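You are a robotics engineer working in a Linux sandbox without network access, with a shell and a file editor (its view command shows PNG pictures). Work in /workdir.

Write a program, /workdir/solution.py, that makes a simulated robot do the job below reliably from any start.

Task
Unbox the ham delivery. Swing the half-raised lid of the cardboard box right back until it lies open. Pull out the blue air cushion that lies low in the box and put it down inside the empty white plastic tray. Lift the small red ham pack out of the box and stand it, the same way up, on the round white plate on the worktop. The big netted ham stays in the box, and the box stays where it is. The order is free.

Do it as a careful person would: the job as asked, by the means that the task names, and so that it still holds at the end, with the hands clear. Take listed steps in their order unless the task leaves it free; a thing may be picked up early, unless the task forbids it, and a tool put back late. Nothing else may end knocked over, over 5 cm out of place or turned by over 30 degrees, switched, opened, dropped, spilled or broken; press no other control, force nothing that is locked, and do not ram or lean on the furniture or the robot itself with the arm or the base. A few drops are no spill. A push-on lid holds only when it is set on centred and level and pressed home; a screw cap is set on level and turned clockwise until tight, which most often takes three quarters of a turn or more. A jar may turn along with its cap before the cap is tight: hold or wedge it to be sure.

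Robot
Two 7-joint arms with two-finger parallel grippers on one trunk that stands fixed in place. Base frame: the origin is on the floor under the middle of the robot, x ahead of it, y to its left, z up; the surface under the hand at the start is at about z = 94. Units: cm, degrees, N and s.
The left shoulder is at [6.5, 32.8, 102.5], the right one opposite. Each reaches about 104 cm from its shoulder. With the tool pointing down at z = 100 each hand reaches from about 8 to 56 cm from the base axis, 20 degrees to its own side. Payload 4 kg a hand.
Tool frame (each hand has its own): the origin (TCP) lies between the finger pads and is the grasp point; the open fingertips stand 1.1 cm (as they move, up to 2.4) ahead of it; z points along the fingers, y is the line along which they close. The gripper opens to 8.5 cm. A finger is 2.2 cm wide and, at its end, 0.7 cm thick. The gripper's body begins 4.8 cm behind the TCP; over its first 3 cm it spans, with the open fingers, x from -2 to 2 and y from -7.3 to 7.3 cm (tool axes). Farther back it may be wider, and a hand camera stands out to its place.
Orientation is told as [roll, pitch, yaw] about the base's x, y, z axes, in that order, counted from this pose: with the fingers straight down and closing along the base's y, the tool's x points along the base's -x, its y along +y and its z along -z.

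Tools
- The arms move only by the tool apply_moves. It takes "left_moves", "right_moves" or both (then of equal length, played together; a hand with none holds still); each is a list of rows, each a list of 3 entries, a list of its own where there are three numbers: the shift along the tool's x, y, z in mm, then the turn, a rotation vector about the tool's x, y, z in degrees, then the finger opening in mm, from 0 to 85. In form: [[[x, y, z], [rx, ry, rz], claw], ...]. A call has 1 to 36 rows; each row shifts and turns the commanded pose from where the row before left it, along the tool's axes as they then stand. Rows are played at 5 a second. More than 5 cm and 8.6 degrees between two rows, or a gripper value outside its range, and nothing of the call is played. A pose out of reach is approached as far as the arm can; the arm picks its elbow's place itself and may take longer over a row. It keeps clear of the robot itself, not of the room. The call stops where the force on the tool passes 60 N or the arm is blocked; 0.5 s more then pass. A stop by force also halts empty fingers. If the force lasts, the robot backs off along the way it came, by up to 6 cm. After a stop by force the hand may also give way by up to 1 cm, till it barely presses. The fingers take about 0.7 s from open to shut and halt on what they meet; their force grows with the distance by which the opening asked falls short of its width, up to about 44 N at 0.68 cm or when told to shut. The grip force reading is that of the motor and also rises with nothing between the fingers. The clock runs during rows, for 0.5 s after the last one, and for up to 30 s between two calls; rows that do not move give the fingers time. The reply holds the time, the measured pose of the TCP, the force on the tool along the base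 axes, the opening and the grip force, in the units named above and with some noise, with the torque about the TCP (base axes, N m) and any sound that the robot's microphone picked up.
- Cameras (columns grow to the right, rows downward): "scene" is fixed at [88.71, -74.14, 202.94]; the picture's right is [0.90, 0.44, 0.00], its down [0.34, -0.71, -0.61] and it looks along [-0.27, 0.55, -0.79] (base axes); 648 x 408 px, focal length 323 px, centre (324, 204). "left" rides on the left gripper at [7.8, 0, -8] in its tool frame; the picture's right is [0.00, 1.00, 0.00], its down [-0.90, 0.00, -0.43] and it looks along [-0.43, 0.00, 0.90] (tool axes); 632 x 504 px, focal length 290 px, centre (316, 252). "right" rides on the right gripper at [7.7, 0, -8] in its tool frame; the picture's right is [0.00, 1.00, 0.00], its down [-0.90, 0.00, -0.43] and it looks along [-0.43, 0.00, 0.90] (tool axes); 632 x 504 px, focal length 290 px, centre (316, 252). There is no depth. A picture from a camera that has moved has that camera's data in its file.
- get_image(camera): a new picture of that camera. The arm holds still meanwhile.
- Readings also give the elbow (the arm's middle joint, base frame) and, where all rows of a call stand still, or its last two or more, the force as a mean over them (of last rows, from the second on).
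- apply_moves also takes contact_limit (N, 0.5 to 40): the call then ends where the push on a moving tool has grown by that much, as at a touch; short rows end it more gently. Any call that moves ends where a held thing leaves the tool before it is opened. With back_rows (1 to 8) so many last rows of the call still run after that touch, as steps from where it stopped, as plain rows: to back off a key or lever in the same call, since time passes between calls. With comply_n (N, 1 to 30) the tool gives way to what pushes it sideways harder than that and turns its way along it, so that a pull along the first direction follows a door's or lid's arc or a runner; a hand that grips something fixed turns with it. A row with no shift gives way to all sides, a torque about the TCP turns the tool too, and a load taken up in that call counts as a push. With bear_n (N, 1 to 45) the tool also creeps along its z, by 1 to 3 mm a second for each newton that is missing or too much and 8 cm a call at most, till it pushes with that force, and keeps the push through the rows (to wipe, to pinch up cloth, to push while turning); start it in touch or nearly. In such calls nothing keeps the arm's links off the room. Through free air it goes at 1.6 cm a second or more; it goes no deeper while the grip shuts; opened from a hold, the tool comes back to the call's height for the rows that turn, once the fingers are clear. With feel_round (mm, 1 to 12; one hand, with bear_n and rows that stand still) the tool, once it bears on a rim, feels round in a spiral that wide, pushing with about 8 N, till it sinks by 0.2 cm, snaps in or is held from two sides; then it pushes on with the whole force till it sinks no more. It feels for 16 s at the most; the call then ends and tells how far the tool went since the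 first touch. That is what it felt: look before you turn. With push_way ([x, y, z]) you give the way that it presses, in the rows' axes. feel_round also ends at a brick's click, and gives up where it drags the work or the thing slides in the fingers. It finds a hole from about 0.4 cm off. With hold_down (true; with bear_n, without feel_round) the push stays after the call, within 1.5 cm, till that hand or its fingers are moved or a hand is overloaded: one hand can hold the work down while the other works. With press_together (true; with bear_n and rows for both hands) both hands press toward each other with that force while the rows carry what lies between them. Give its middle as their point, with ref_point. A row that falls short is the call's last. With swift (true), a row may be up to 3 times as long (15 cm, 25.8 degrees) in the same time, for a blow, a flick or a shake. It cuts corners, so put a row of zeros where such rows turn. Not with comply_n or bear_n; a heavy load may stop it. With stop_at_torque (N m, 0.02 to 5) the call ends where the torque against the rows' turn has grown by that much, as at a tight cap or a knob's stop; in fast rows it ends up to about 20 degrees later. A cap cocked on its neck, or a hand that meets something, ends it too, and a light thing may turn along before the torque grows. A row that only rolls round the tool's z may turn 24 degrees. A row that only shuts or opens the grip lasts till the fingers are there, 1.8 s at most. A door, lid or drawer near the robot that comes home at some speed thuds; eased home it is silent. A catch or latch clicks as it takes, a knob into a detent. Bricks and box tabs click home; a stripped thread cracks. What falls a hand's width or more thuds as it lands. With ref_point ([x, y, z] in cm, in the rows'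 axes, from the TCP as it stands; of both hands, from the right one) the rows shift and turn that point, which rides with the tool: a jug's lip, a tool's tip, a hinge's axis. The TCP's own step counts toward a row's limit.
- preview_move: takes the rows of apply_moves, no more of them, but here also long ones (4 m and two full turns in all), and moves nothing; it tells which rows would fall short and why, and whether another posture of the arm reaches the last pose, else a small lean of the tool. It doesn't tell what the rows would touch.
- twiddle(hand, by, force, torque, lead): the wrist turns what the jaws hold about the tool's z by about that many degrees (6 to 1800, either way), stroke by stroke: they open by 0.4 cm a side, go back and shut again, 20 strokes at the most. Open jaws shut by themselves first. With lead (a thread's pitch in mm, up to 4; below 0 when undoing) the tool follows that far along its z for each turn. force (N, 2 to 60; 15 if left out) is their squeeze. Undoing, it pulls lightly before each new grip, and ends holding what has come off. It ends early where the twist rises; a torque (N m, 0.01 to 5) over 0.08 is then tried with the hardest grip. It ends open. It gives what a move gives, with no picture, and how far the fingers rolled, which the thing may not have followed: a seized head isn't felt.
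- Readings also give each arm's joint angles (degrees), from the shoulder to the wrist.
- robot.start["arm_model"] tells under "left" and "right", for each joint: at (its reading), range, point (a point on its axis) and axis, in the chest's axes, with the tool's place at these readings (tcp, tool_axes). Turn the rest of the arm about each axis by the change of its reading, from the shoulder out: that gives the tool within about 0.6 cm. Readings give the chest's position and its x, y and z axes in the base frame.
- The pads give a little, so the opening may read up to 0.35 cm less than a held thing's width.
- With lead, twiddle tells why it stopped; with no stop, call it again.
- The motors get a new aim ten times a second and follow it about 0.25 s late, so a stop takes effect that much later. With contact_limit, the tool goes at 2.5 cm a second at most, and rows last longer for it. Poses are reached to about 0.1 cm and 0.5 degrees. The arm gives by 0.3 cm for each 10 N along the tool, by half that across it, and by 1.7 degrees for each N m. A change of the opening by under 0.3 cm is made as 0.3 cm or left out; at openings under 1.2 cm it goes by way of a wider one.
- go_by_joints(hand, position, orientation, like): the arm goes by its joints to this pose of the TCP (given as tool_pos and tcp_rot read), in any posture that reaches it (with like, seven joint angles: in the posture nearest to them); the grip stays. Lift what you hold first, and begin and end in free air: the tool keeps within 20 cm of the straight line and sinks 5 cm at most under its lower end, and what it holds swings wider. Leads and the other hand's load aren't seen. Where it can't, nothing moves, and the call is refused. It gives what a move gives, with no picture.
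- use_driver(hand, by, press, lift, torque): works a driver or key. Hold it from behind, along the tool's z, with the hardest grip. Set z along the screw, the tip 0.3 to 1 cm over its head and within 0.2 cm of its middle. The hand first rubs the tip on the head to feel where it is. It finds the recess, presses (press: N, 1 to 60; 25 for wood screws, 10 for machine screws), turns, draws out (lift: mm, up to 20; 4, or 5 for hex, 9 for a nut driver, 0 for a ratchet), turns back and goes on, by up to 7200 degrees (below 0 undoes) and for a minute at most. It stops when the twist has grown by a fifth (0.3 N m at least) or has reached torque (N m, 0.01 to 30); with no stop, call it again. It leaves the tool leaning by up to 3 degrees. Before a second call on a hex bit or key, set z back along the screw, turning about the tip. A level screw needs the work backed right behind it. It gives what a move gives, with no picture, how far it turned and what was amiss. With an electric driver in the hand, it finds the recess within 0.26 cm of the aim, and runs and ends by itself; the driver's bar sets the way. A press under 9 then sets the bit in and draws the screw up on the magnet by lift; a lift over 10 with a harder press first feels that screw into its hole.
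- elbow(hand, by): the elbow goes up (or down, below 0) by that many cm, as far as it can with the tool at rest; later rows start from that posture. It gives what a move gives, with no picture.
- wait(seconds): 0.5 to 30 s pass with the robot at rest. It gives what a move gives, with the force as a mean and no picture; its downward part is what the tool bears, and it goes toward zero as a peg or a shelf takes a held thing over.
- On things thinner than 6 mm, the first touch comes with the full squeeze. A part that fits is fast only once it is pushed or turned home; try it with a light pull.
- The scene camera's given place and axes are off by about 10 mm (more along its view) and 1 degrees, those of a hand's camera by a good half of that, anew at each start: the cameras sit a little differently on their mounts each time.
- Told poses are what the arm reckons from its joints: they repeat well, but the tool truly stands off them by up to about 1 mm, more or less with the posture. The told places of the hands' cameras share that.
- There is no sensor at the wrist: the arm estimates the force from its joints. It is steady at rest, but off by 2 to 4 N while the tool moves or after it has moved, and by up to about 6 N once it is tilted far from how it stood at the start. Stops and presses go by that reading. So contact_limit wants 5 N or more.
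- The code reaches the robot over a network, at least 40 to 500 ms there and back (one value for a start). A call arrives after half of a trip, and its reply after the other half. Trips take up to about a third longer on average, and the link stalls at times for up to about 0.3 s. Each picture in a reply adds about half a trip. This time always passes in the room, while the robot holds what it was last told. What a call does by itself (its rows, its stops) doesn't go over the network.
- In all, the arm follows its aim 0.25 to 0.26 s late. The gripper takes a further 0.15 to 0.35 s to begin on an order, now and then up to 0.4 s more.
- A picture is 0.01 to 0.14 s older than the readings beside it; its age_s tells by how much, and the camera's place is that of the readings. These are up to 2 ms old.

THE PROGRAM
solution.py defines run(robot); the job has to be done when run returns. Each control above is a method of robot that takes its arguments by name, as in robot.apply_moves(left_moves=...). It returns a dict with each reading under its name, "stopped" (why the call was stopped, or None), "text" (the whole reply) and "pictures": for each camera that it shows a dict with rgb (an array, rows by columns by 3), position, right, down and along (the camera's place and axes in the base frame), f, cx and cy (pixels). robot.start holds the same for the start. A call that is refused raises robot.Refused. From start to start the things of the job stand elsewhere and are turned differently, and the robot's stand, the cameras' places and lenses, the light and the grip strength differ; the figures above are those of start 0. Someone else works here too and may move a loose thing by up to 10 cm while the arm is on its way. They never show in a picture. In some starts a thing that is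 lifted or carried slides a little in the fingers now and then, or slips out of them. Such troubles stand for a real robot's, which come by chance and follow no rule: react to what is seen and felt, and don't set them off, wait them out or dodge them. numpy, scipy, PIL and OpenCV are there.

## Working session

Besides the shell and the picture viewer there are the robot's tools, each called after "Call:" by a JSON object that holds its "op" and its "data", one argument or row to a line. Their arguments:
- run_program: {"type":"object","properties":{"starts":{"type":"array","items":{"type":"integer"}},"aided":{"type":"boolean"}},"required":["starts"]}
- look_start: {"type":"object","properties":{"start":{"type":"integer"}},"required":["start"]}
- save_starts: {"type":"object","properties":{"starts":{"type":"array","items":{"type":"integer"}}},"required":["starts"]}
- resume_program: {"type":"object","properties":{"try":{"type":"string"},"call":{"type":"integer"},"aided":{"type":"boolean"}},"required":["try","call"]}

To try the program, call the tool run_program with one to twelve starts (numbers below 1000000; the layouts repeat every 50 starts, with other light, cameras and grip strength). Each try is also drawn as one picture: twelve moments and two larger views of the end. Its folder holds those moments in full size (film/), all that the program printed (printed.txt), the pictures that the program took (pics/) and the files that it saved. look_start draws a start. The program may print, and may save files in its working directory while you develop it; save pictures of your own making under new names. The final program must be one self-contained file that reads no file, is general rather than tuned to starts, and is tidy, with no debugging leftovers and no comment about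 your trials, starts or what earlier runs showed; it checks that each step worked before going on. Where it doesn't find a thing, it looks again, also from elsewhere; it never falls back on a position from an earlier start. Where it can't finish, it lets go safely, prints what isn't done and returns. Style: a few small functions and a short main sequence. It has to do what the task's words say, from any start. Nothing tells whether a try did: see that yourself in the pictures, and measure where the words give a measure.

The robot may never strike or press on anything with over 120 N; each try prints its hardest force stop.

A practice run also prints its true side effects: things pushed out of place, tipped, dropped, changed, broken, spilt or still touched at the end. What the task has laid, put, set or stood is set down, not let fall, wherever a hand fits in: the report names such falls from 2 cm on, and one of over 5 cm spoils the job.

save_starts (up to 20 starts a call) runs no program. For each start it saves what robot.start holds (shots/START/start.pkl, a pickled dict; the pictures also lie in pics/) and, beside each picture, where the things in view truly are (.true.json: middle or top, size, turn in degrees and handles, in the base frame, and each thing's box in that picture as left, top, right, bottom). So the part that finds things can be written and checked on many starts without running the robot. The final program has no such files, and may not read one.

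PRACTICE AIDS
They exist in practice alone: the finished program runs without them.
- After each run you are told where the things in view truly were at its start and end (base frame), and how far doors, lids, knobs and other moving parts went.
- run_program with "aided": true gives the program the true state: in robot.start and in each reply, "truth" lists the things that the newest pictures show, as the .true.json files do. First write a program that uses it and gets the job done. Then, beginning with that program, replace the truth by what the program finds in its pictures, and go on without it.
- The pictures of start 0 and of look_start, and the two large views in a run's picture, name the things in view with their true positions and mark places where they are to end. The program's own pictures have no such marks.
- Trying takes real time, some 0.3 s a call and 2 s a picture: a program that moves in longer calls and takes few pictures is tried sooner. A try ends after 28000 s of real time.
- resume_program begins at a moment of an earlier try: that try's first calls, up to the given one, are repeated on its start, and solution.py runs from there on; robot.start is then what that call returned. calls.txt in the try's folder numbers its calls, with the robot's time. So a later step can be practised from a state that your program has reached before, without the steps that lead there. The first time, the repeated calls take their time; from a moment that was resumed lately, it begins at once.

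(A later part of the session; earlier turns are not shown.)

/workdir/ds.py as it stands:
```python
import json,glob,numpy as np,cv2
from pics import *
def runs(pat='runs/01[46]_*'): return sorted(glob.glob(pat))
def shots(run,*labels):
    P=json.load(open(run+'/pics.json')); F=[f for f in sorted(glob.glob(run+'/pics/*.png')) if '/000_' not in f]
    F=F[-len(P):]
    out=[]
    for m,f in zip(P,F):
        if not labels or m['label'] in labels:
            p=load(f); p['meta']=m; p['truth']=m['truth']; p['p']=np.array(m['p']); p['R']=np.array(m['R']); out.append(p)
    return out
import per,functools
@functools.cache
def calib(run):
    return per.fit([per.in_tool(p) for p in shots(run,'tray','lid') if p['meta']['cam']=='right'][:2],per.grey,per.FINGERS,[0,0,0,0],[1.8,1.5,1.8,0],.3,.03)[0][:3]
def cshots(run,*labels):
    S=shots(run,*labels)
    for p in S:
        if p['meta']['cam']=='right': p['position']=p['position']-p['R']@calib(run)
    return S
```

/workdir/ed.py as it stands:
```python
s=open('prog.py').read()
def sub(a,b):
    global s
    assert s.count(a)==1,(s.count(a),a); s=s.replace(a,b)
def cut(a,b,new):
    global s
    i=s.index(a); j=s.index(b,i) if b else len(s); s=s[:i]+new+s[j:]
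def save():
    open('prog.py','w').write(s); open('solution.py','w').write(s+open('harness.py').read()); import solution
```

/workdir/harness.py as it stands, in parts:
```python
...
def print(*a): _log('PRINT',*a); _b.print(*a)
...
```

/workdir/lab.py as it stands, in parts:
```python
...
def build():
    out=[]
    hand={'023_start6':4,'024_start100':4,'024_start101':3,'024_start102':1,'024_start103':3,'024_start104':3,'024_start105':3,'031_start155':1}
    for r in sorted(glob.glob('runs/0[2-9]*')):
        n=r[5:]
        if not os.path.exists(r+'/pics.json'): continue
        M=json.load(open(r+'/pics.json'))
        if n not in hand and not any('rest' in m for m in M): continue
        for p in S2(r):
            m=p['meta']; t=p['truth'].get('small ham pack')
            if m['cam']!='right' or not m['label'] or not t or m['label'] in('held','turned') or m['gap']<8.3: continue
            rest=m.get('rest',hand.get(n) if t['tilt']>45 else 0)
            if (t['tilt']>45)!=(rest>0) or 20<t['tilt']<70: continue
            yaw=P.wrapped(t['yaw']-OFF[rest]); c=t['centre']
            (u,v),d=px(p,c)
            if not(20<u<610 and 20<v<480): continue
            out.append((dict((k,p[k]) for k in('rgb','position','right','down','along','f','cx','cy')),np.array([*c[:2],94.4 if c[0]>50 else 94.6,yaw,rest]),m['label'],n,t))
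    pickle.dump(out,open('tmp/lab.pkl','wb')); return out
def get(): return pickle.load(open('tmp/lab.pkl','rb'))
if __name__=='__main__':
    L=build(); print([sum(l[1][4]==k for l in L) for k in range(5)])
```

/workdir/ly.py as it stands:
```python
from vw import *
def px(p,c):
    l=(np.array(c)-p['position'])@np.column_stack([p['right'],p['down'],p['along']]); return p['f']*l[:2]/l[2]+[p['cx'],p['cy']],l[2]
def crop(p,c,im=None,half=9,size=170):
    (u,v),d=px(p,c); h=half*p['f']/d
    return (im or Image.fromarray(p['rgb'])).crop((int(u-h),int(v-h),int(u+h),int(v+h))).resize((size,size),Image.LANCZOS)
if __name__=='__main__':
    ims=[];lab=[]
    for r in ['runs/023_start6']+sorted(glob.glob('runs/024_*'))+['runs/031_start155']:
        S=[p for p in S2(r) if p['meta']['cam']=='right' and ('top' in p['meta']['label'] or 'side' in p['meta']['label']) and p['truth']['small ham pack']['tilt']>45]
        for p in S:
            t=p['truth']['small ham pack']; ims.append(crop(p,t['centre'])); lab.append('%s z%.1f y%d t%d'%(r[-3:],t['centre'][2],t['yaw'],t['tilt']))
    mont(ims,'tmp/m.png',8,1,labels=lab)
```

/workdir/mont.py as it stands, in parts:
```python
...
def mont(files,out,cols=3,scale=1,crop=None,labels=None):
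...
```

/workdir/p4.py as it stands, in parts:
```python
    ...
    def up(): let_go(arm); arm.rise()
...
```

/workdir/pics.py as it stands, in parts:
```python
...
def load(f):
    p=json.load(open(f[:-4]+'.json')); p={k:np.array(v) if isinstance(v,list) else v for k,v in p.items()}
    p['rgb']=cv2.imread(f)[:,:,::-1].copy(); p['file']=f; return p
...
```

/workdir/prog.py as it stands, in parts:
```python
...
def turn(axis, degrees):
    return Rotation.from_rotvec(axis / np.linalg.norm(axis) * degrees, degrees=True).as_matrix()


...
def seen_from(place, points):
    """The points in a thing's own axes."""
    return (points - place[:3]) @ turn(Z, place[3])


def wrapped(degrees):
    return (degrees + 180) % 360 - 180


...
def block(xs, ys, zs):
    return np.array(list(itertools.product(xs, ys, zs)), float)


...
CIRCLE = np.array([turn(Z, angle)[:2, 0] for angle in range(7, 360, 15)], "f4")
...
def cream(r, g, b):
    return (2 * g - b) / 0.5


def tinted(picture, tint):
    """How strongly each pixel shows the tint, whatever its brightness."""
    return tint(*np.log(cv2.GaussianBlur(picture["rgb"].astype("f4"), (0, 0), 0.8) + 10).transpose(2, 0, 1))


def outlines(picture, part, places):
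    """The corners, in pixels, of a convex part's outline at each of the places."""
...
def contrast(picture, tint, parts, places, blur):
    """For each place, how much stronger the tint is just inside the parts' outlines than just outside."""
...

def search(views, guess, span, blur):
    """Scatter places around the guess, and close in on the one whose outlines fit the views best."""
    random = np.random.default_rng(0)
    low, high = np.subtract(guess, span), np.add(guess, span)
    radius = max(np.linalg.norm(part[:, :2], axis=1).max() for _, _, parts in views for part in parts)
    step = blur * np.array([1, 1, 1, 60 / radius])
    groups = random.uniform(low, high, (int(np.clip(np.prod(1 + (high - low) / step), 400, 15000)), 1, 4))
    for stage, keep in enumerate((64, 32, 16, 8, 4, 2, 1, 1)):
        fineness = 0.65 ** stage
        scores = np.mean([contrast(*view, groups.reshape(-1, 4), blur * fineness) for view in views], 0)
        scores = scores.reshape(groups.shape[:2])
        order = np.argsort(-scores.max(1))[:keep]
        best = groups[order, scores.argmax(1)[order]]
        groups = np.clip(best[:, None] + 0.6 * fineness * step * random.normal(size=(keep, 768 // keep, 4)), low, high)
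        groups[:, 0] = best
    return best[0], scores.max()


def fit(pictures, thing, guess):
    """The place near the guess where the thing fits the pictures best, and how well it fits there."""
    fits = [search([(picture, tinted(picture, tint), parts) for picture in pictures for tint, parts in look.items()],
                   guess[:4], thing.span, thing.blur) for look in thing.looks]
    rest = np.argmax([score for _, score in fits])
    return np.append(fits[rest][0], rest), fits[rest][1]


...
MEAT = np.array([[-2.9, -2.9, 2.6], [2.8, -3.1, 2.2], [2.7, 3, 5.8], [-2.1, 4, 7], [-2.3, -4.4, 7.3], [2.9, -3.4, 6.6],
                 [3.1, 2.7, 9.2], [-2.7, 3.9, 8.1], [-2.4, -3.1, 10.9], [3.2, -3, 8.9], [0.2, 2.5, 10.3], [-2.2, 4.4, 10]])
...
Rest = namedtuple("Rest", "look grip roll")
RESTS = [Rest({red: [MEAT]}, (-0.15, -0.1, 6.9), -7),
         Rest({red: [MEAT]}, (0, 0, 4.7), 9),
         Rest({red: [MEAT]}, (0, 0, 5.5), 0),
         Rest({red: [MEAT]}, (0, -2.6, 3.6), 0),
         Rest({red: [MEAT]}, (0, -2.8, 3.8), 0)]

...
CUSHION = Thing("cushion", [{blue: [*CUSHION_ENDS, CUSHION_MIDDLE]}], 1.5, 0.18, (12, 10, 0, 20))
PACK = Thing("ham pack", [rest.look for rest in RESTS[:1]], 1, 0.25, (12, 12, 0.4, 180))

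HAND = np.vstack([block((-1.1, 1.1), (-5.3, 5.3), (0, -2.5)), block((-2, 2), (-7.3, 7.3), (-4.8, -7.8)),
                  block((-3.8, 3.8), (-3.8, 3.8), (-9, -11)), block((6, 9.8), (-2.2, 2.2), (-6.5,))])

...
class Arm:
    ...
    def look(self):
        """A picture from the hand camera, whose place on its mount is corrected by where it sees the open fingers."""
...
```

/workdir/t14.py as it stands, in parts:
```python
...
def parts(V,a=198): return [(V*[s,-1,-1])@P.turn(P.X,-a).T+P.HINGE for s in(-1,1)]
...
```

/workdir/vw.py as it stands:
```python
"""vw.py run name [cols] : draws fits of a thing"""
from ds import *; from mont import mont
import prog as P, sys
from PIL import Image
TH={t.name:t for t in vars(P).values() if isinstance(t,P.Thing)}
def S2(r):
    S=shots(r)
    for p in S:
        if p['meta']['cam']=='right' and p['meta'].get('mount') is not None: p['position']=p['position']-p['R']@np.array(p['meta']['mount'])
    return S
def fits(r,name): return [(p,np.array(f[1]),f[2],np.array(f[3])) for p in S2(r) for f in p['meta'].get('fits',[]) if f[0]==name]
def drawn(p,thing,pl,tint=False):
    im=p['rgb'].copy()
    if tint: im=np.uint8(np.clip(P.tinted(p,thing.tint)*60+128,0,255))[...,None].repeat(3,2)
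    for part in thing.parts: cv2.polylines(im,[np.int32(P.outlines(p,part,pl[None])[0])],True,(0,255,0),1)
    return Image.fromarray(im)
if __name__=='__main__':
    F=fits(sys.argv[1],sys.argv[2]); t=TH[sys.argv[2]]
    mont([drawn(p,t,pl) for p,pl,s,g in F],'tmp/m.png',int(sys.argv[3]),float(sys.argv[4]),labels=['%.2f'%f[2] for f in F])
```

View /workdir/tmp/m.png

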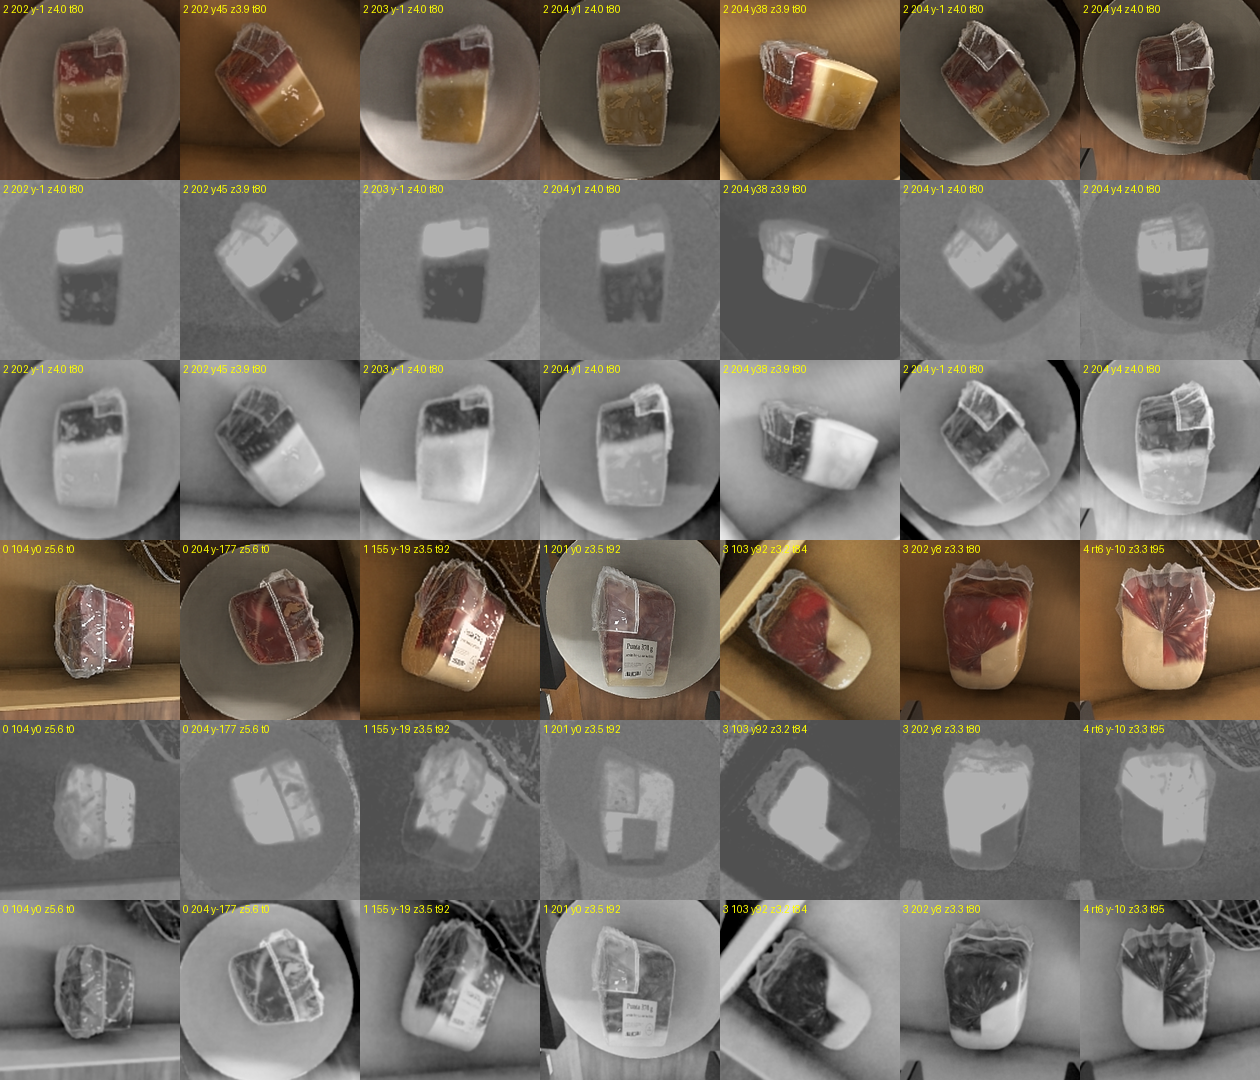

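```bash
cd /workdir; cat > opt.py <<'E'
from lab import *
import sys
L=get()
def prep(p,tint,pl,blur):
    d=np.linalg.norm(pl[:3]+(0,0,5)-p['position']); w=max(1.5,blur*p['f']/d)
    return p,cv2.blur(P.tinted(p,tint),(int(w)|1,)*2),w
def sc(v,parts,pl):
    """parts: (n,k,3) candidates at one place"""
    p,t,w=v; pts=parts@P.turn(P.Z,pl[3]).T+pl[:3]-p['position']
    l=pts@np.column_stack([p['right'],p['down'],p['along']]); px=p['f']*l[...,:2]/np.maximum(l[...,2:],1)+[p['cx']-.5,p['cy']-.5]
    c=np.take_along_axis(px,(px@P.CIRCLE.T).argmax(1)[...,None],1).astype('f4')
    s=np.roll(c,-1,1)-c; ln=np.linalg.norm(s,axis=2).repeat(8,1); o=s[...,::-1].repeat(8,1)*np.float32([w,-w])/(ln[...,None]+1e-6)
    sp=(c[:,:,None]+s[:,:,None]*np.linspace(.06,.94,8,dtype='f4')[:,None]).reshape(o.shape)
    i,u=(cv2.remap(t,sp+k*o,None,cv2.INTER_LINEAR,borderValue=np.nan) for k in(-1,1))
    tot=np.nansum(np.tanh(i-u)*ln,1); seen=np.sum(np.isfinite(i-u)*ln,1); d=np.linalg.norm(pl[:3]+(0,0,5)-p['position'])
    return tot/(seen+1),seen*d/p['f']
def optimise(S,tint,part,per0):
    rng=np.random.default_rng(1); part=np.array(part,float)
    for blur,n in((.8,25),(.5,35),(.3,45)):
        V=[prep(p,tint,pl,blur) for p,pl,*_ in S]
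        for it in range(n):
            C=np.repeat(part[None],96,0)
            for c in C[1:]:
                for k in rng.choice(len(part),rng.integers(1,3)): c[k]+=rng.normal(size=3)*blur*rng.choice([.4,1,2])
            C=np.clip(C,(-4.6,-6,0),(4.6,6,8.8))
            R=[sc(v,C,s[1]) for v,s in zip(V,S)]; m=np.mean([r[0] for r in R],0); per=np.mean([r[1] for r in R],0)
            k=np.argmax(m*per**.45); part=C[k]
    return part.round(1),m[k],per[k]
B=P.block
INIT={1:(B((-3,3),(-3,4.5),(2,7)),B((-1.3,2),(-3.5,0),(7.4,))),
      2:(B((-3,3),(1.5,4.8),(2.5,7.5)),B((-2.8,2.8),(-5,1),(3,7.5))),
      3:([[-3.3,4,6.5],[3.3,4,6.5],[3,.5,6.5],[-1,-3.2,6.3],[-3,-3.2,6.3],[-3.5,4,2],[3.5,4,2],[-3.5,-3,2]],[[-.5,-1.3,6.2],[3,.5,6.2],[2.8,-4.5,6],[-.5,-5,6],[1.5,-5,5]]),
      4:([[-3.5,4,6.5],[3.5,4,6.5],[-3.3,2.5,6.5],[0,-3.2,6.5],[3,-3.2,6.5],[-3.5,4,2],[3.5,4,2],[3.5,-3,2]],[[-.3,0,6.5],[-3.5,2,6.5],[-3.3,-4.5,6.3],[-.3,-5,6.3],[-2,-5,5]])}
if __name__=='__main__':
  for k in map(int,sys.argv[1:]):
    S=[l for l in L if l[1][4]==k]
    out=[optimise(S,t,i,0) for t,i in zip((P.red,P.cream),INIT[k])]
    print(k,[(o[0].tolist(),round(float(o[1]),2),round(float(o[2]))) for o in out],flush=True)
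    pickle.dump([o[0] for o in out],open('tmp/look%d.pkl'%k,'wb'))
E
(python opt.py 1 2 & python opt.py 3 4; wait)
```

```text
1 [([[-3.0, -2.5, 4.5], [-1.3, -2.5, 7.8], [-3.7, 4.2, 0.1], [-1.3, 5.3, 6.0], [3.4, -1.0, 6.8], [3.9, -2.7, 6.0], [2.2, 3.5, 0.1], [4.1, 3.8, 5.7]], 0.45, 236), ([[-0.1, -4.9, 6.3], [-0.1, 1.0, 7.6], [3.8, -4.6, 5.8], [2.6, 0.6, 6.7]], 0.57, 138)]
3 [([[-3.5, 3.2, 6.6], [2.6, 3.9, 6.9], [3.7, 1.4, 4.2], [-2.0, -3.3, 6.4], [-3.5, -3.2, 5.5], [-3.2, 3.9, 3.8], [3.2, 4.1, 0.0], [-3.8, 2.1, 4.4]], 0.47, 211), ([[3.1, 1.1, 5.4], [3.7, 0.7, 4.5], [2.6, -5.2, 5.1], [-3.6, -4.4, 5.4], [-1.8, -5.9, 5.5]], 0.52, 174)]
2 [([[-3.4, 0.8, 0.7], [-1.4, 0.7, 7.5], [-3.1, 4.4, 2.3], [-3.1, 1.2, 6.9], [2.6, 4.6, 0.0], [3.0, 2.0, 8.1], [0.1, 4.7, 0.2], [2.7, 4.6, 8.1]], 0.53, 172), ([[-3.2, -5.1, 3.6], [-0.9, -5.5, 4.8], [-3.5, -0.6, 3.4], [-3.0, 0.8, 7.0], [3.8, 0.6, 4.6], [3.1, -5.3, 5.6], [1.2, -5.8, 1.4], [2.9, 1.8, 8.1]], 0.56, 198)]
4 [([[-1.9, 4.4, 7.1], [3.4, 3.5, 5.7], [-4.3, 3.5, 4.3], [0.0, -2.7, 6.3], [3.3, -2.5, 5.9], [-3.4, 4.9, 4.6], [2.8, 5.5, 5.6], [3.9, 1.7, 2.1]], 0.44, 224), ([[-3.6, 2.0, 6.8], [-4.3, 3.0, 4.4], [-4.1, -4.8, 4.7], [2.6, -3.3, 7.4], [1.5, -5.5, 5.8]], 0.51, 209)]
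```

```bash
cd /workdir; cat > evl.py <<'E'
from lab import *
import sys
from multiprocessing import Pool
L=get()
def extra():
    if os.path.exists('tmp/up.pkl'): return pickle.load(open('tmp/up.pkl','rb'))
    out=[]
    for r in sorted(glob.glob('runs/020_*')+glob.glob('runs/030_*')+glob.glob('runs/025_*')):
        if r[-3:] in('155','109','112','113'): continue
        for p,pl,s,g in fits(r,'ham pack'):
            if s>.3: out.append((dict((k,p[k]) for k in('rgb','position','right','down','along','f','cx','cy')),np.append(pl[:4],0),'run',r[5:],None))
    pickle.dump(out,open('tmp/up.pkl','wb')); return out
L+=extra()
LOOKS=[{P.red:[P.MEAT]}]+[dict(zip((P.red,P.cream),[[a] for a in pickle.load(open('tmp/look%d.pkl'%k,'rb'))])) for k in(1,2,3,4)]
if len(sys.argv)>1: LOOKS=P.PACK.looks
def one(i):
    p,pl,*_=L[i]; g=pl[:4]+np.array([*np.random.default_rng(i).uniform(-5,5,2),0,0]); g[2]=94.4; g[3]=0
    return [P.search([(p,P.tinted(p,t),parts) for t,parts in look.items()],g,P.PACK.span,1) for look in LOOKS]
def report(R):
    for k in range(5):
        I=[i for i in range(len(L)) if L[i][1][4]==k]; S=np.array([[r[1] for r in R[i]] for i in I]); 
        E=np.array([[*P.seen_from(L[i][1],R[i][k][0][:3])[:2],P.wrapped(R[i][k][0][3]-L[i][1][3])] for i in I]); ok=abs(E[:,2])<90
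        print(k,len(I),'own',np.percentile(S[:,k],[0,10,50]).round(2),'others med',np.median(S,0).round(2),'wrong',np.bincount(S.argmax(1),minlength=5),'margin',np.percentile(S[:,k]-np.delete(S,k,1).max(1),[0,5,20,50]).round(2),'flip',(~ok).sum(),'err mean',E[ok].mean(0).round(1),'p90',np.percentile(abs(E[ok]),90,0).round(1),'max',abs(E[ok]).max(0).round(1))
if __name__=='__main__':
    cv2.setNumThreads(1)
    with Pool(2) as pool: R=pool.map(one,range(len(L)),4)
    pickle.dump(R,open('tmp/evl.pkl','wb')); report(R)
E
python -c "
import evl,time; print(len(evl.L)); t=time.time(); evl.one(3); print(time.time()-t)"
```

```text
350
2.390023708343506
```

```bash
cd /workdir; export OMP_NUM_THREADS=1 OPENBLAS_NUM_THREADS=1; time python evl.py
```

```text
0 188 own [0.22 0.31 0.4 ] others med [0.4  0.22 0.22 0.24 0.22] wrong [182   3   0   3   0] margin [-0.02  0.04  0.08  0.15] flip 1 err mean [-0.  -0.1 -0.2] p90 [0.4 0.4 1.9] max [0.8 1.1 5.3]
1 37 own [0.3  0.36 0.46] others med [0.3  0.46 0.23 0.24 0.21] wrong [ 0 37  0  0  0] margin [0.06 0.09 0.12 0.15] flip 0 err mean [ 0.  -0.1 -0.1] p90 [0.3 0.3 2.2] max [0.4 0.3 4.8]
2 38 own [0.31 0.37 0.52] others med [0.21 0.21 0.52 0.25 0.23] wrong [ 0  0 38  0  0] margin [0.11 0.14 0.18 0.25] flip 0 err mean [-0.  0.  0.] p90 [0.3 0.3 1.4] max [0.4 0.4 2.5]
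3 56 own [0.24 0.3  0.44] others med [0.28 0.24 0.26 0.44 0.23] wrong [ 0  0  0 56  0] margin [0.03 0.05 0.08 0.14] flip 0 err mean [-0.  -0.  -0.3] p90 [0.4 0.4 3.4] max [0.6 0.6 9. ]
4 31 own [0.26 0.27 0.4 ] others med [0.23 0.23 0.22 0.23 0.4 ] wrong [ 0  0  0  0 31] margin [0.03 0.05 0.1  0.14] flip 0 err mean [-0.1 -0.  -0.6] p90 [0.3 0.2 2.9] max [0.7 0.4 5.6]
real	7m11.806s
user	12m50.595s
sys	1m16.546s
```

```bash
cd /workdir; python - <<'E'
from evl import *
R=pickle.load(open('tmp/evl.pkl','rb'))
ims=[];lb=[]
for i,(l,r) in enumerate(zip(L,R)):
    k=int(l[1][4]); s=np.array([x[1] for x in r]); m=s[k]-np.delete(s,k).max()
    if m<.05 or s[k]<.27:
        print(i,k,l[2],l[3],s.round(2),round(l[1][3]))
        ims.append(crop(l[0],l[1][:3]+(0,0,5),size=170)); lb.append('%d %d'%(i,k))
mont(ims,'tmp/m.png',8,1,labels=lb)
for lab in('top','hover','run','side'):
    M=[ (lambda s,k:(s[k]-np.delete(s,k).max(),s[k]))(np.array([x[1] for x in r]),int(l[1][4])) for l,r in zip(L,R) if lab in l[2] and l[1][4]==0]
    print(lab,len(M),np.percentile(M,[0,10,50],0).round(2).T.tolist())
E
```

```text
3 0 upbox side1 023_start6 [0.31 0.23 0.26 0.27 0.23] 0
14 4 side0 024_start100 [0.24 0.23 0.22 0.23 0.27] -61
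37 3 side0 024_start103 [0.34 0.22 0.22 0.38 0.3 ] 92
67 0 U plate side0 031_start155 [0.29 0.19 0.21 0.18 0.27] 14
73 0 U plate side 032_start200 [0.3  0.23 0.2  0.16 0.26] 5
88 0 U plate hover 032_start200 [0.26 0.17 0.17 0.21 0.22] 10
103 0 U plate hover 032_start200 [0.25 0.26 0.16 0.22 0.21] -82
139 3 L plate hover 032_start201 [0.2  0.14 0.21 0.24 0.2 ] -2
161 0 U plate top 033_start202 [0.31 0.18 0.24 0.26 0.21] -177
162 0 U plate side 033_start202 [0.3  0.31 0.18 0.28 0.23] -177
177 0 U plate side 033_start203 [0.26 0.22 0.16 0.2  0.2 ] 2
178 0 U plate hover 033_start203 [0.22 0.17 0.15 0.16 0.18] 2
205 0 U plate top 033_start204 [0.33 0.24 0.28 0.33 0.28] -177
206 0 U plate side 033_start204 [0.3  0.24 0.27 0.33 0.3 ] -177
207 0 U plate hover 033_start204 [0.27 0.18 0.18 0.25 0.24] -177
213 3 L plate hover 033_start204 [0.2  0.15 0.18 0.27 0.24] -2
219 3 L plate hover 033_start204 [0.19 0.16 0.17 0.24 0.18] 5
223 0 U plate hover 033_start204 [0.26 0.21 0.17 0.28 0.26] -85
229 4 L plate hover 033_start204 [0.15 0.16 0.18 0.2  0.27] -4
235 4 L plate hover 033_start204 [0.15 0.16 0.22 0.15 0.26] 6
238 0 U plate side 033_start204 [0.37 0.25 0.28 0.34 0.23] 86
239 0 U plate hover 033_start204 [0.27 0.29 0.22 0.22 0.23] 86
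top 14 [[-0.01, 0.05, 0.1], [0.3, 0.31, 0.36]]
hover 12 [[-0.02, -0.02, 0.05], [0.22, 0.25, 0.27]]
run 98 [[0.07, 0.11, 0.18], [0.33, 0.37, 0.42]]
side 18 [[-0.02, 0.01, 0.05], [0.26, 0.3, 0.34]]
```

View /workdir/tmp/m.png

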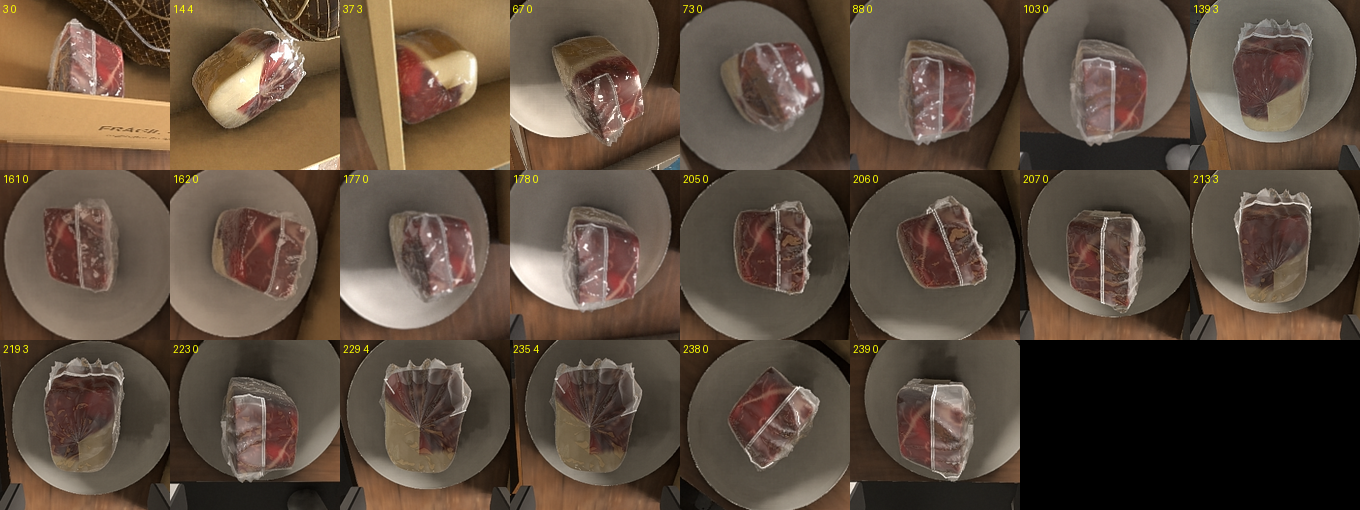

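```bash
cd /workdir; cat > rs.py <<'E'
from evl import *
R=pickle.load(open('tmp/evl.pkl','rb'))
dark=lambda r,g,b:-P.cream(r,g,b)
rg=lambda r,g,b:(r-g)/.3
def one2(i):
    p=L[i][0]; T={t:P.tinted(p,t) for t in(P.red,P.cream,dark,rg)}; out=np.zeros((5,4,4))
    for k,look in enumerate(LOOKS):
        pl=R[i][k][0][None]
        for j,b in enumerate((.05,.25,.4,.6)):
            out[k,j]=[P.contrast(p,T[t],look.get(u,look[P.red]),pl,b)[0] if (u in look) else np.nan for t,u in((P.red,P.red),(P.cream,P.cream),(dark,P.red),(rg,P.red))]
    return out
if __name__=='__main__':
    with Pool(2) as pool: O=np.array(pool.map(one2,range(len(L)),4))
    np.save('tmp/O.npy',O); K=np.array([int(l[1][4]) for l in L])
    for j,b in enumerate((.05,.25,.4,.6)):
        for name,c in (('r c',[0,1]),('r c d',[0,1,2]),('r c rg',[0,1,3]),('all',[0,1,2,3])):
            S=np.nanmean(O[:,:,j][...,c],2); own=S[np.arange(len(K)),K]; S2_=S.copy(); S2_[np.arange(len(K)),K]=-1; m=own-S2_.max(1)
            print(b,name,'own',np.percentile(own,[0,5,50]).round(2),'margin',[np.percentile(m[K==k],[0,10]).round(2).tolist() for k in range(5)])
E
python rs.py
```

```text
0.05 r c own [0.22 0.28 0.42] margin [[-0.02, 0.06], [0.06, 0.11], [0.11, 0.16], [0.02, 0.07], [0.03, 0.08]]
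0.05 r c d own [0.07 0.17 0.3 ] margin [[-0.21, -0.08], [0.04, 0.06], [0.07, 0.14], [0.02, 0.04], [-0.07, 0.06]]
0.05 r c rg own [0.16 0.2  0.33] margin [[-0.1, -0.02], [0.06, 0.09], [0.13, 0.14], [0.02, 0.05], [-0.03, 0.06]]
0.05 all own [0.08 0.13 0.28] margin [[-0.22, -0.12], [-0.01, 0.05], [0.09, 0.13], [-0.02, 0.03], [-0.09, 0.03]]
0.25 r c own [0.33 0.39 0.52] margin [[0.04, 0.09], [0.04, 0.1], [0.16, 0.19], [0.06, 0.11], [0.03, 0.15]]
0.25 r c d own [0.07 0.2  0.37] margin [[-0.23, -0.08], [0.01, 0.07], [0.14, 0.21], [0.04, 0.09], [-0.1, 0.09]]
0.25 r c rg own [0.2  0.26 0.41] margin [[-0.1, -0.01], [0.06, 0.09], [0.17, 0.2], [0.03, 0.09], [-0.04, 0.09]]
0.25 all own [0.09 0.15 0.37] margin [[-0.22, -0.13], [-0.02, 0.06], [0.14, 0.2], [-0.01, 0.07], [-0.13, 0.07]]
0.4 r c own [0.37 0.46 0.6 ] margin [[0.03, 0.13], [0.03, 0.08], [0.14, 0.21], [0.09, 0.12], [0.06, 0.16]]
0.4 r c d own [0.07 0.23 0.43] margin [[-0.26, -0.09], [-0.01, 0.07], [0.15, 0.23], [0.07, 0.13], [-0.08, 0.14]]
0.4 r c rg own [0.22 0.3  0.49] margin [[-0.09, -0.01], [0.05, 0.09], [0.16, 0.22], [0.05, 0.12], [-0.04, 0.14]]
0.4 all own [0.1  0.17 0.42] margin [[-0.24, -0.13], [-0.05, 0.06], [0.17, 0.22], [-0.0, 0.11], [-0.12, 0.1]]
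0.6 r c own [0.38 0.49 0.65] margin [[0.03, 0.15], [-0.0, 0.03], [0.1, 0.18], [0.08, 0.14], [0.07, 0.14]]
0.6 r c d own [0.04 0.23 0.44] margin [[-0.25, -0.1], [-0.04, 0.02], [0.13, 0.19], [0.05, 0.14], [-0.03, 0.12]]
0.6 r c rg own [0.24 0.35 0.53] margin [[-0.09, 0.01], [0.01, 0.05], [0.15, 0.19], [0.07, 0.14], [-0.03, 0.13]]
0.6 all own [0.11 0.22 0.45] margin [[-0.25, -0.12], [-0.08, 0.02], [0.14, 0.21], [0.01, 0.12], [-0.08, 0.12]]
```

```bash
cd /workdir; cat > mk.py <<'E'
import pickle,numpy as np
for k in (1,2,3,4):
    for a in pickle.load(open('tmp/look%d.pkl'%k,'rb')): print(k,str(a.tolist()).replace('.0,',',').replace('.0]',']').replace('-0,','0,'))
E
python mk.py; python - <<'E'
from ed import *
cut('def search(views','def fit(','''def search(views, guess, span, blur):
    """Scatter places around the guess, and close in on the one whose outlines fit the views best."""
    def score(places, fineness):
        return np.mean([contrast(*view, places, blur * fineness) for view in views], 0)

    random = np.random.default_rng(0)
    low, high = np.subtract(guess, span), np.add(guess, span)
    radius = max(np.linalg.norm(part[:, :2], axis=1).max() for _, _, parts in views for part in parts)
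    step = blur * np.array([1, 1, 1, 60 / radius])
    groups = random.uniform(low, high, (int(np.clip(np.prod(1 + (high - low) / step), 400, 15000)), 1, 4))
    for stage, keep in enumerate((64, 32, 16, 8, 4, 2, 1, 1)):
        fineness = 0.65 ** stage
        scores = score(groups.reshape(-1, 4), fineness).reshape(groups.shape[:2])
        order = np.argsort(-scores.max(1))[:keep]
        best = groups[order, scores.argmax(1)[order]]
        groups = np.clip(best[:, None] + 0.6 * fineness * step * random.normal(size=(keep, 768 // keep, 4)), low, high)
        groups[:, 0] = best
    return best[0], score(best, 0.3)[0]


''')
import pickle
def A(k,i): return str(pickle.load(open('tmp/look%d.pkl'%k,'rb'))[i].tolist()).replace('.0,',',').replace('.0]',']').replace('-0,','0,')
cut('RESTS = [','\nFINGERS','RESTS = [Rest({red: [MEAT]}, (-0.15, -0.1, 6.9), -7),\n'+',\n'.join("         Rest({red: [np.array(%s)], cream: [np.array(%s)]}, %s)"%(A(k,0),A(k,1),g) for k,g in((1,'(0, 0, 4.7), 9'),(2,'(0, 0, 5), 0'),(3,'(0, -2.6, 3.6), 0'),(4,'(0, -2.8, 3.8), 0')))+']\n')
sub('RESTS[:1]','RESTS')
sub("block((-3.8, 3.8), (-3.8, 3.8), (-9, -11))","block((-5, 5), (-4, 4), (-8.5, -11))")
save()
E
cat > neg.py <<'E'
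from vw import *
from multiprocessing import Pool
import pickle
def one(r):
    cv2.setNumThreads(1)
    S=S2(r); known={}; out=[]
    for i,p in enumerate(S):
        for n,pl,s,g in p['meta'].get('fits',[]):
            if n in TH and n!='fingers' and p['meta']['cam']!='scene' and s>.1:
                t=TH[n] if n!='box' else P.BOX; look=t.looks[0]; pl=np.array(pl[:4])
                out.append((n,'pos',s,np.mean([P.contrast(p,P.tinted(p,k),v,pl[None],.3*t.blur)[0] for k,v in look.items()]),r,i)); known.setdefault(n,[]).append(pl)
    rng=np.random.default_rng(0)
    for i,p in enumerate(S):
        if p['meta']['cam']!='right' or p['along'][2]>-.7 or p['position'][2]<120: continue
        c=p['position']+p['along']*(94-p['position'][2])/p['along'][2]+[*rng.uniform(-12,12,2),0]
        for n in('tray','plate','cushion','ham pack'):
            t=TH[n]; K=known.get(n,[])+(known['tray'] if n=='cushion' else [])
            if n=='ham pack' and rng.random()<.5: continue
            if all(np.abs(k[:2]-c[:2]).max()>t.span[0]+3 for k in K):
                pl,s=P.fit([p],t,np.array([*c[:2],94.4 if n in('cushion','ham pack') else 94,0,0])); out.append((n,'neg',pl,s,r,i))
    return out
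if __name__=='__main__':
    R=[r for r in sorted(glob.glob('runs/020_*')+glob.glob('runs/030_*')) if r[-3:]!='155']
    with Pool(2) as pool: O=sum(pool.map(one,R,1),[])
    pickle.dump(O,open('tmp/neg.pkl','wb'))
    for n in TH:
        po=[o[2:4] for o in O if o[:2]==(n,'pos')]; ne=[o[3] for o in O if o[:2]==(n,'neg')]
        if po: print(n,len(po),'old/new',np.percentile(po,[0,5,50],0).T.round(2).tolist(),'neg',len(ne),np.percentile(ne,[50,90,100]).round(2) if ne else '')
E
export OMP_NUM_THREADS=1 OPENBLAS_NUM_THREADS=1; time python neg.py
```

```text
1 [[-3, -2.5, 4.5], [-1.3, -2.5, 7.8], [-3.7, 4.2, 0.1], [-1.3, 5.3, 6], [3.4, -1, 6.8], [3.9, -2.7, 6], [2.2, 3.5, 0.1], [4.1, 3.8, 5.7]]
1 [[-0.1, -4.9, 6.3], [-0.1, 1, 7.6], [3.8, -4.6, 5.8], [2.6, 0.6, 6.7]]
2 [[-3.4, 0.8, 0.7], [-1.4, 0.7, 7.5], [-3.1, 4.4, 2.3], [-3.1, 1.2, 6.9], [2.6, 4.6, 0], [3, 2, 8.1], [0.1, 4.7, 0.2], [2.7, 4.6, 8.1]]
2 [[-3.2, -5.1, 3.6], [-0.9, -5.5, 4.8], [-3.5, -0.6, 3.4], [-3, 0.8, 7], [3.8, 0.6, 4.6], [3.1, -5.3, 5.6], [1.2, -5.8, 1.4], [2.9, 1.8, 8.1]]
3 [[-3.5, 3.2, 6.6], [2.6, 3.9, 6.9], [3.7, 1.4, 4.2], [-2, -3.3, 6.4], [-3.5, -3.2, 5.5], [-3.2, 3.9, 3.8], [3.2, 4.1, 0], [-3.8, 2.1, 4.4]]
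3 [[3.1, 1.1, 5.4], [3.7, 0.7, 4.5], [2.6, -5.2, 5.1], [-3.6, -4.4, 5.4], [-1.8, -5.9, 5.5]]
4 [[-1.9, 4.4, 7.1], [3.4, 3.5, 5.7], [-4.3, 3.5, 4.3], [0, -2.7, 6.3], [3.3, -2.5, 5.9], [-3.4, 4.9, 4.6], [2.8, 5.5, 5.6], [3.9, 1.7, 2.1]]
4 [[-3.6, 2, 6.8], [-4.3, 3, 4.4], [-4.1, -4.8, 4.7], [2.6, -3.3, 7.4], [1.5, -5.5, 5.8]]multiprocessing.pool.RemoteTraceback: 
"""
Traceback (most recent call last):
  File "/workdir/neg.py", line 17, in one
    t=TH[n]; K=known.get(n,[])+(known['tray'] if n=='cushion' else [])
                                ~~~~~^^^^^^^^
KeyError: 'tray'
"""

The above exception was the direct cause of the following exception:

Traceback (most recent call last):
  File "/workdir/neg.py", line 24, in <module>
    with Pool(2) as pool: O=sum(pool.map(one,R,1),[])
                                ~~~~~~~~^^^^^^^^^
KeyError: 'tray'

real	1m39.315s
user	3m1.110s
sys	0m13.239s
```

```bash
cd /workdir; sed -i "s/(known\['tray'\] if/(known.get('tray',[]) if/; s/if r\[-3:\]!='155'\]/if r[-3:]!='155' and 'tray' in open(r+'\/log.txt').read() and 'ham pack' in open(r+'\/log.txt').read()]/" neg.py; export OMP_NUM_THREADS=1 OPENBLAS_NUM_THREADS=1; time python neg.py
```

```text
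box 23 old/new [[0.25, 0.26, 0.39], [0.3, 0.31, 0.44]] neg 0 
open lid 22 old/new [[0.11, 0.13, 0.25], [0.03, 0.04, 0.17]] neg 0 
tray 66 old/new [[0.37, 0.4, 0.6], [0.4, 0.43, 0.85]] neg 187 [0.28 0.41 0.54]
plate 62 old/new [[0.17, 0.31, 0.46], [0.22, 0.31, 0.62]] neg 170 [0.26 0.31 0.5 ]
cushion 44 old/new [[0.39, 0.41, 0.48], [0.6, 0.61, 0.67]] neg 104 [0.08 0.14 0.35]
ham pack 73 old/new [[0.18, 0.28, 0.41], [0.06, 0.28, 0.56]] neg 69 [0.26 0.28 0.3 ]
real	1m37.347s
user	2m57.165s
sys	0m13.836s
```

```bash
cd /workdir; python - <<'E'
from evl import *
O=np.load('tmp/O.npy'); K=np.array([int(l[1][4]) for l in L])
for j,b in ((1,.25),(2,.4)):
  for name,f in (('mean',lambda a:np.nanmean(a,2)),('min',lambda a:np.nanmin(a,2)),('geo',lambda a:np.exp(np.nanmean(np.log(np.maximum(a,.01)),2)))):
    S=f(O[:,:,j,:2]); own=S[np.arange(len(K)),K]; S2_=S.copy(); S2_[np.arange(len(K)),K]=-1; m=own-S2_.max(1)
    print(b,name,'own',[np.percentile(own[K==k],[0,10]).round(2).tolist() for k in range(5)],'margin',[np.percentile(m[K==k],[0,10]).round(2).tolist() for k in range(5)])
N=pickle.load(open('tmp/neg.pkl','rb'))
import functools
SS=functools.cache(S2)
for n in('tray','plate','ham pack','open lid'):
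    print(n,[(round(o[2],2),round(float(o[3]),2),o[4][-11:],o[5]) for o in sorted([o for o in N if o[:2]==(n,'pos')],key=lambda o:o[3])[:7]])
ims=[];lb=[]
for n,c in(('tray',4),('plate',4),('ham pack',4),('cushion',2)):
  for o in sorted([o for o in N if o[:2]==(n,'neg')],key=lambda o:-o[3])[:c]:
    p=SS(o[4])[o[5]]; im=p['rgb'].copy(); look=TH[n].looks[int(o[2][4])]; ss=[]
    for t,parts in look.items():
        ss.append(round(float(P.contrast(p,P.tinted(p,t),parts,o[2][None,:4],.3)[0]),2))
        for part in parts: cv2.polylines(im,[np.int32(P.outlines(p,part,o[2][None,:4])[0])],True,(0,255,0),2)
    ims.append(Image.fromarray(im)); lb.append('%s %.2f r%d %s'%(n,o[3],o[2][4],ss))
mont(ims,'tmp/m.png',5,.45,labels=lb)
E
```

```text
0.25 mean own [[0.33, 0.39], [0.35, 0.44], [0.42, 0.48], [0.37, 0.42], [0.34, 0.44]] margin [[0.04, 0.09], [0.04, 0.1], [0.16, 0.19], [0.06, 0.11], [0.03, 0.15]]
0.25 min own [[0.33, 0.39], [0.32, 0.34], [0.36, 0.44], [0.27, 0.4], [0.29, 0.37]] margin [[0.04, 0.16], [0.0, 0.03], [0.12, 0.19], [-0.02, 0.07], [-0.01, 0.09]]
0.25 geo own [[0.33, 0.39], [0.35, 0.43], [0.42, 0.48], [0.36, 0.42], [0.34, 0.44]] margin [[0.04, 0.12], [0.04, 0.09], [0.17, 0.2], [0.05, 0.11], [0.03, 0.14]]
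0.4 mean own [[0.37, 0.48], [0.4, 0.49], [0.44, 0.54], [0.47, 0.51], [0.4, 0.5]] margin [[0.03, 0.13], [0.03, 0.08], [0.14, 0.21], [0.09, 0.12], [0.06, 0.16]]
0.4 min own [[0.37, 0.48], [0.33, 0.41], [0.36, 0.49], [0.39, 0.48], [0.36, 0.46]] margin [[0.04, 0.18], [-0.04, 0.03], [0.07, 0.2], [0.01, 0.1], [0.03, 0.13]]
0.4 geo own [[0.37, 0.48], [0.39, 0.49], [0.43, 0.54], [0.46, 0.51], [0.4, 0.5]] margin [[0.03, 0.14], [0.03, 0.08], [0.13, 0.22], [0.09, 0.13], [0.06, 0.16]]
tray [(0.38, 0.4, '30_start151', 7), (0.4, 0.42, '020_start62', 7), (0.39, 0.43, '30_start154', 7), (0.44, 0.43, '30_start153', 7), (0.37, 0.44, '30_start156', 7), (0.41, 0.44, '020_start63', 7), (0.44, 0.45, '30_start159', 8)]
plate [(0.17, 0.22, '020_start60', 13), (0.2, 0.23, '020_start59', 13), (0.17, 0.25, '020_start61', 13), (0.31, 0.3, '020_start59', 15), (0.36, 0.43, '020_start60', 24), (0.36, 0.43, '020_start60', 15), (0.36, 0.44, '020_start63', 13)]
ham pack [(0.24, 0.06, '020_start60', 20), (0.26, 0.08, '020_start60', 19), (0.3, 0.17, '020_start60', 18), (0.18, 0.18, '020_start60', 21), (0.27, 0.35, '020_start60', 16), (0.32, 0.44, '020_start61', 16), (0.34, 0.45, '020_start60', 25)]
open lid [(0.26, 0.03, '30_start151', 2), (0.26, 0.04, '30_start153', 2), (0.28, 0.04, '30_start154', 2), (0.17, 0.06, '020_start65', 2), (0.14, 0.12, '020_start61', 2), (0.23, 0.13, '020_start63', 2), (0.19, 0.14, '020_start60', 2)]
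```

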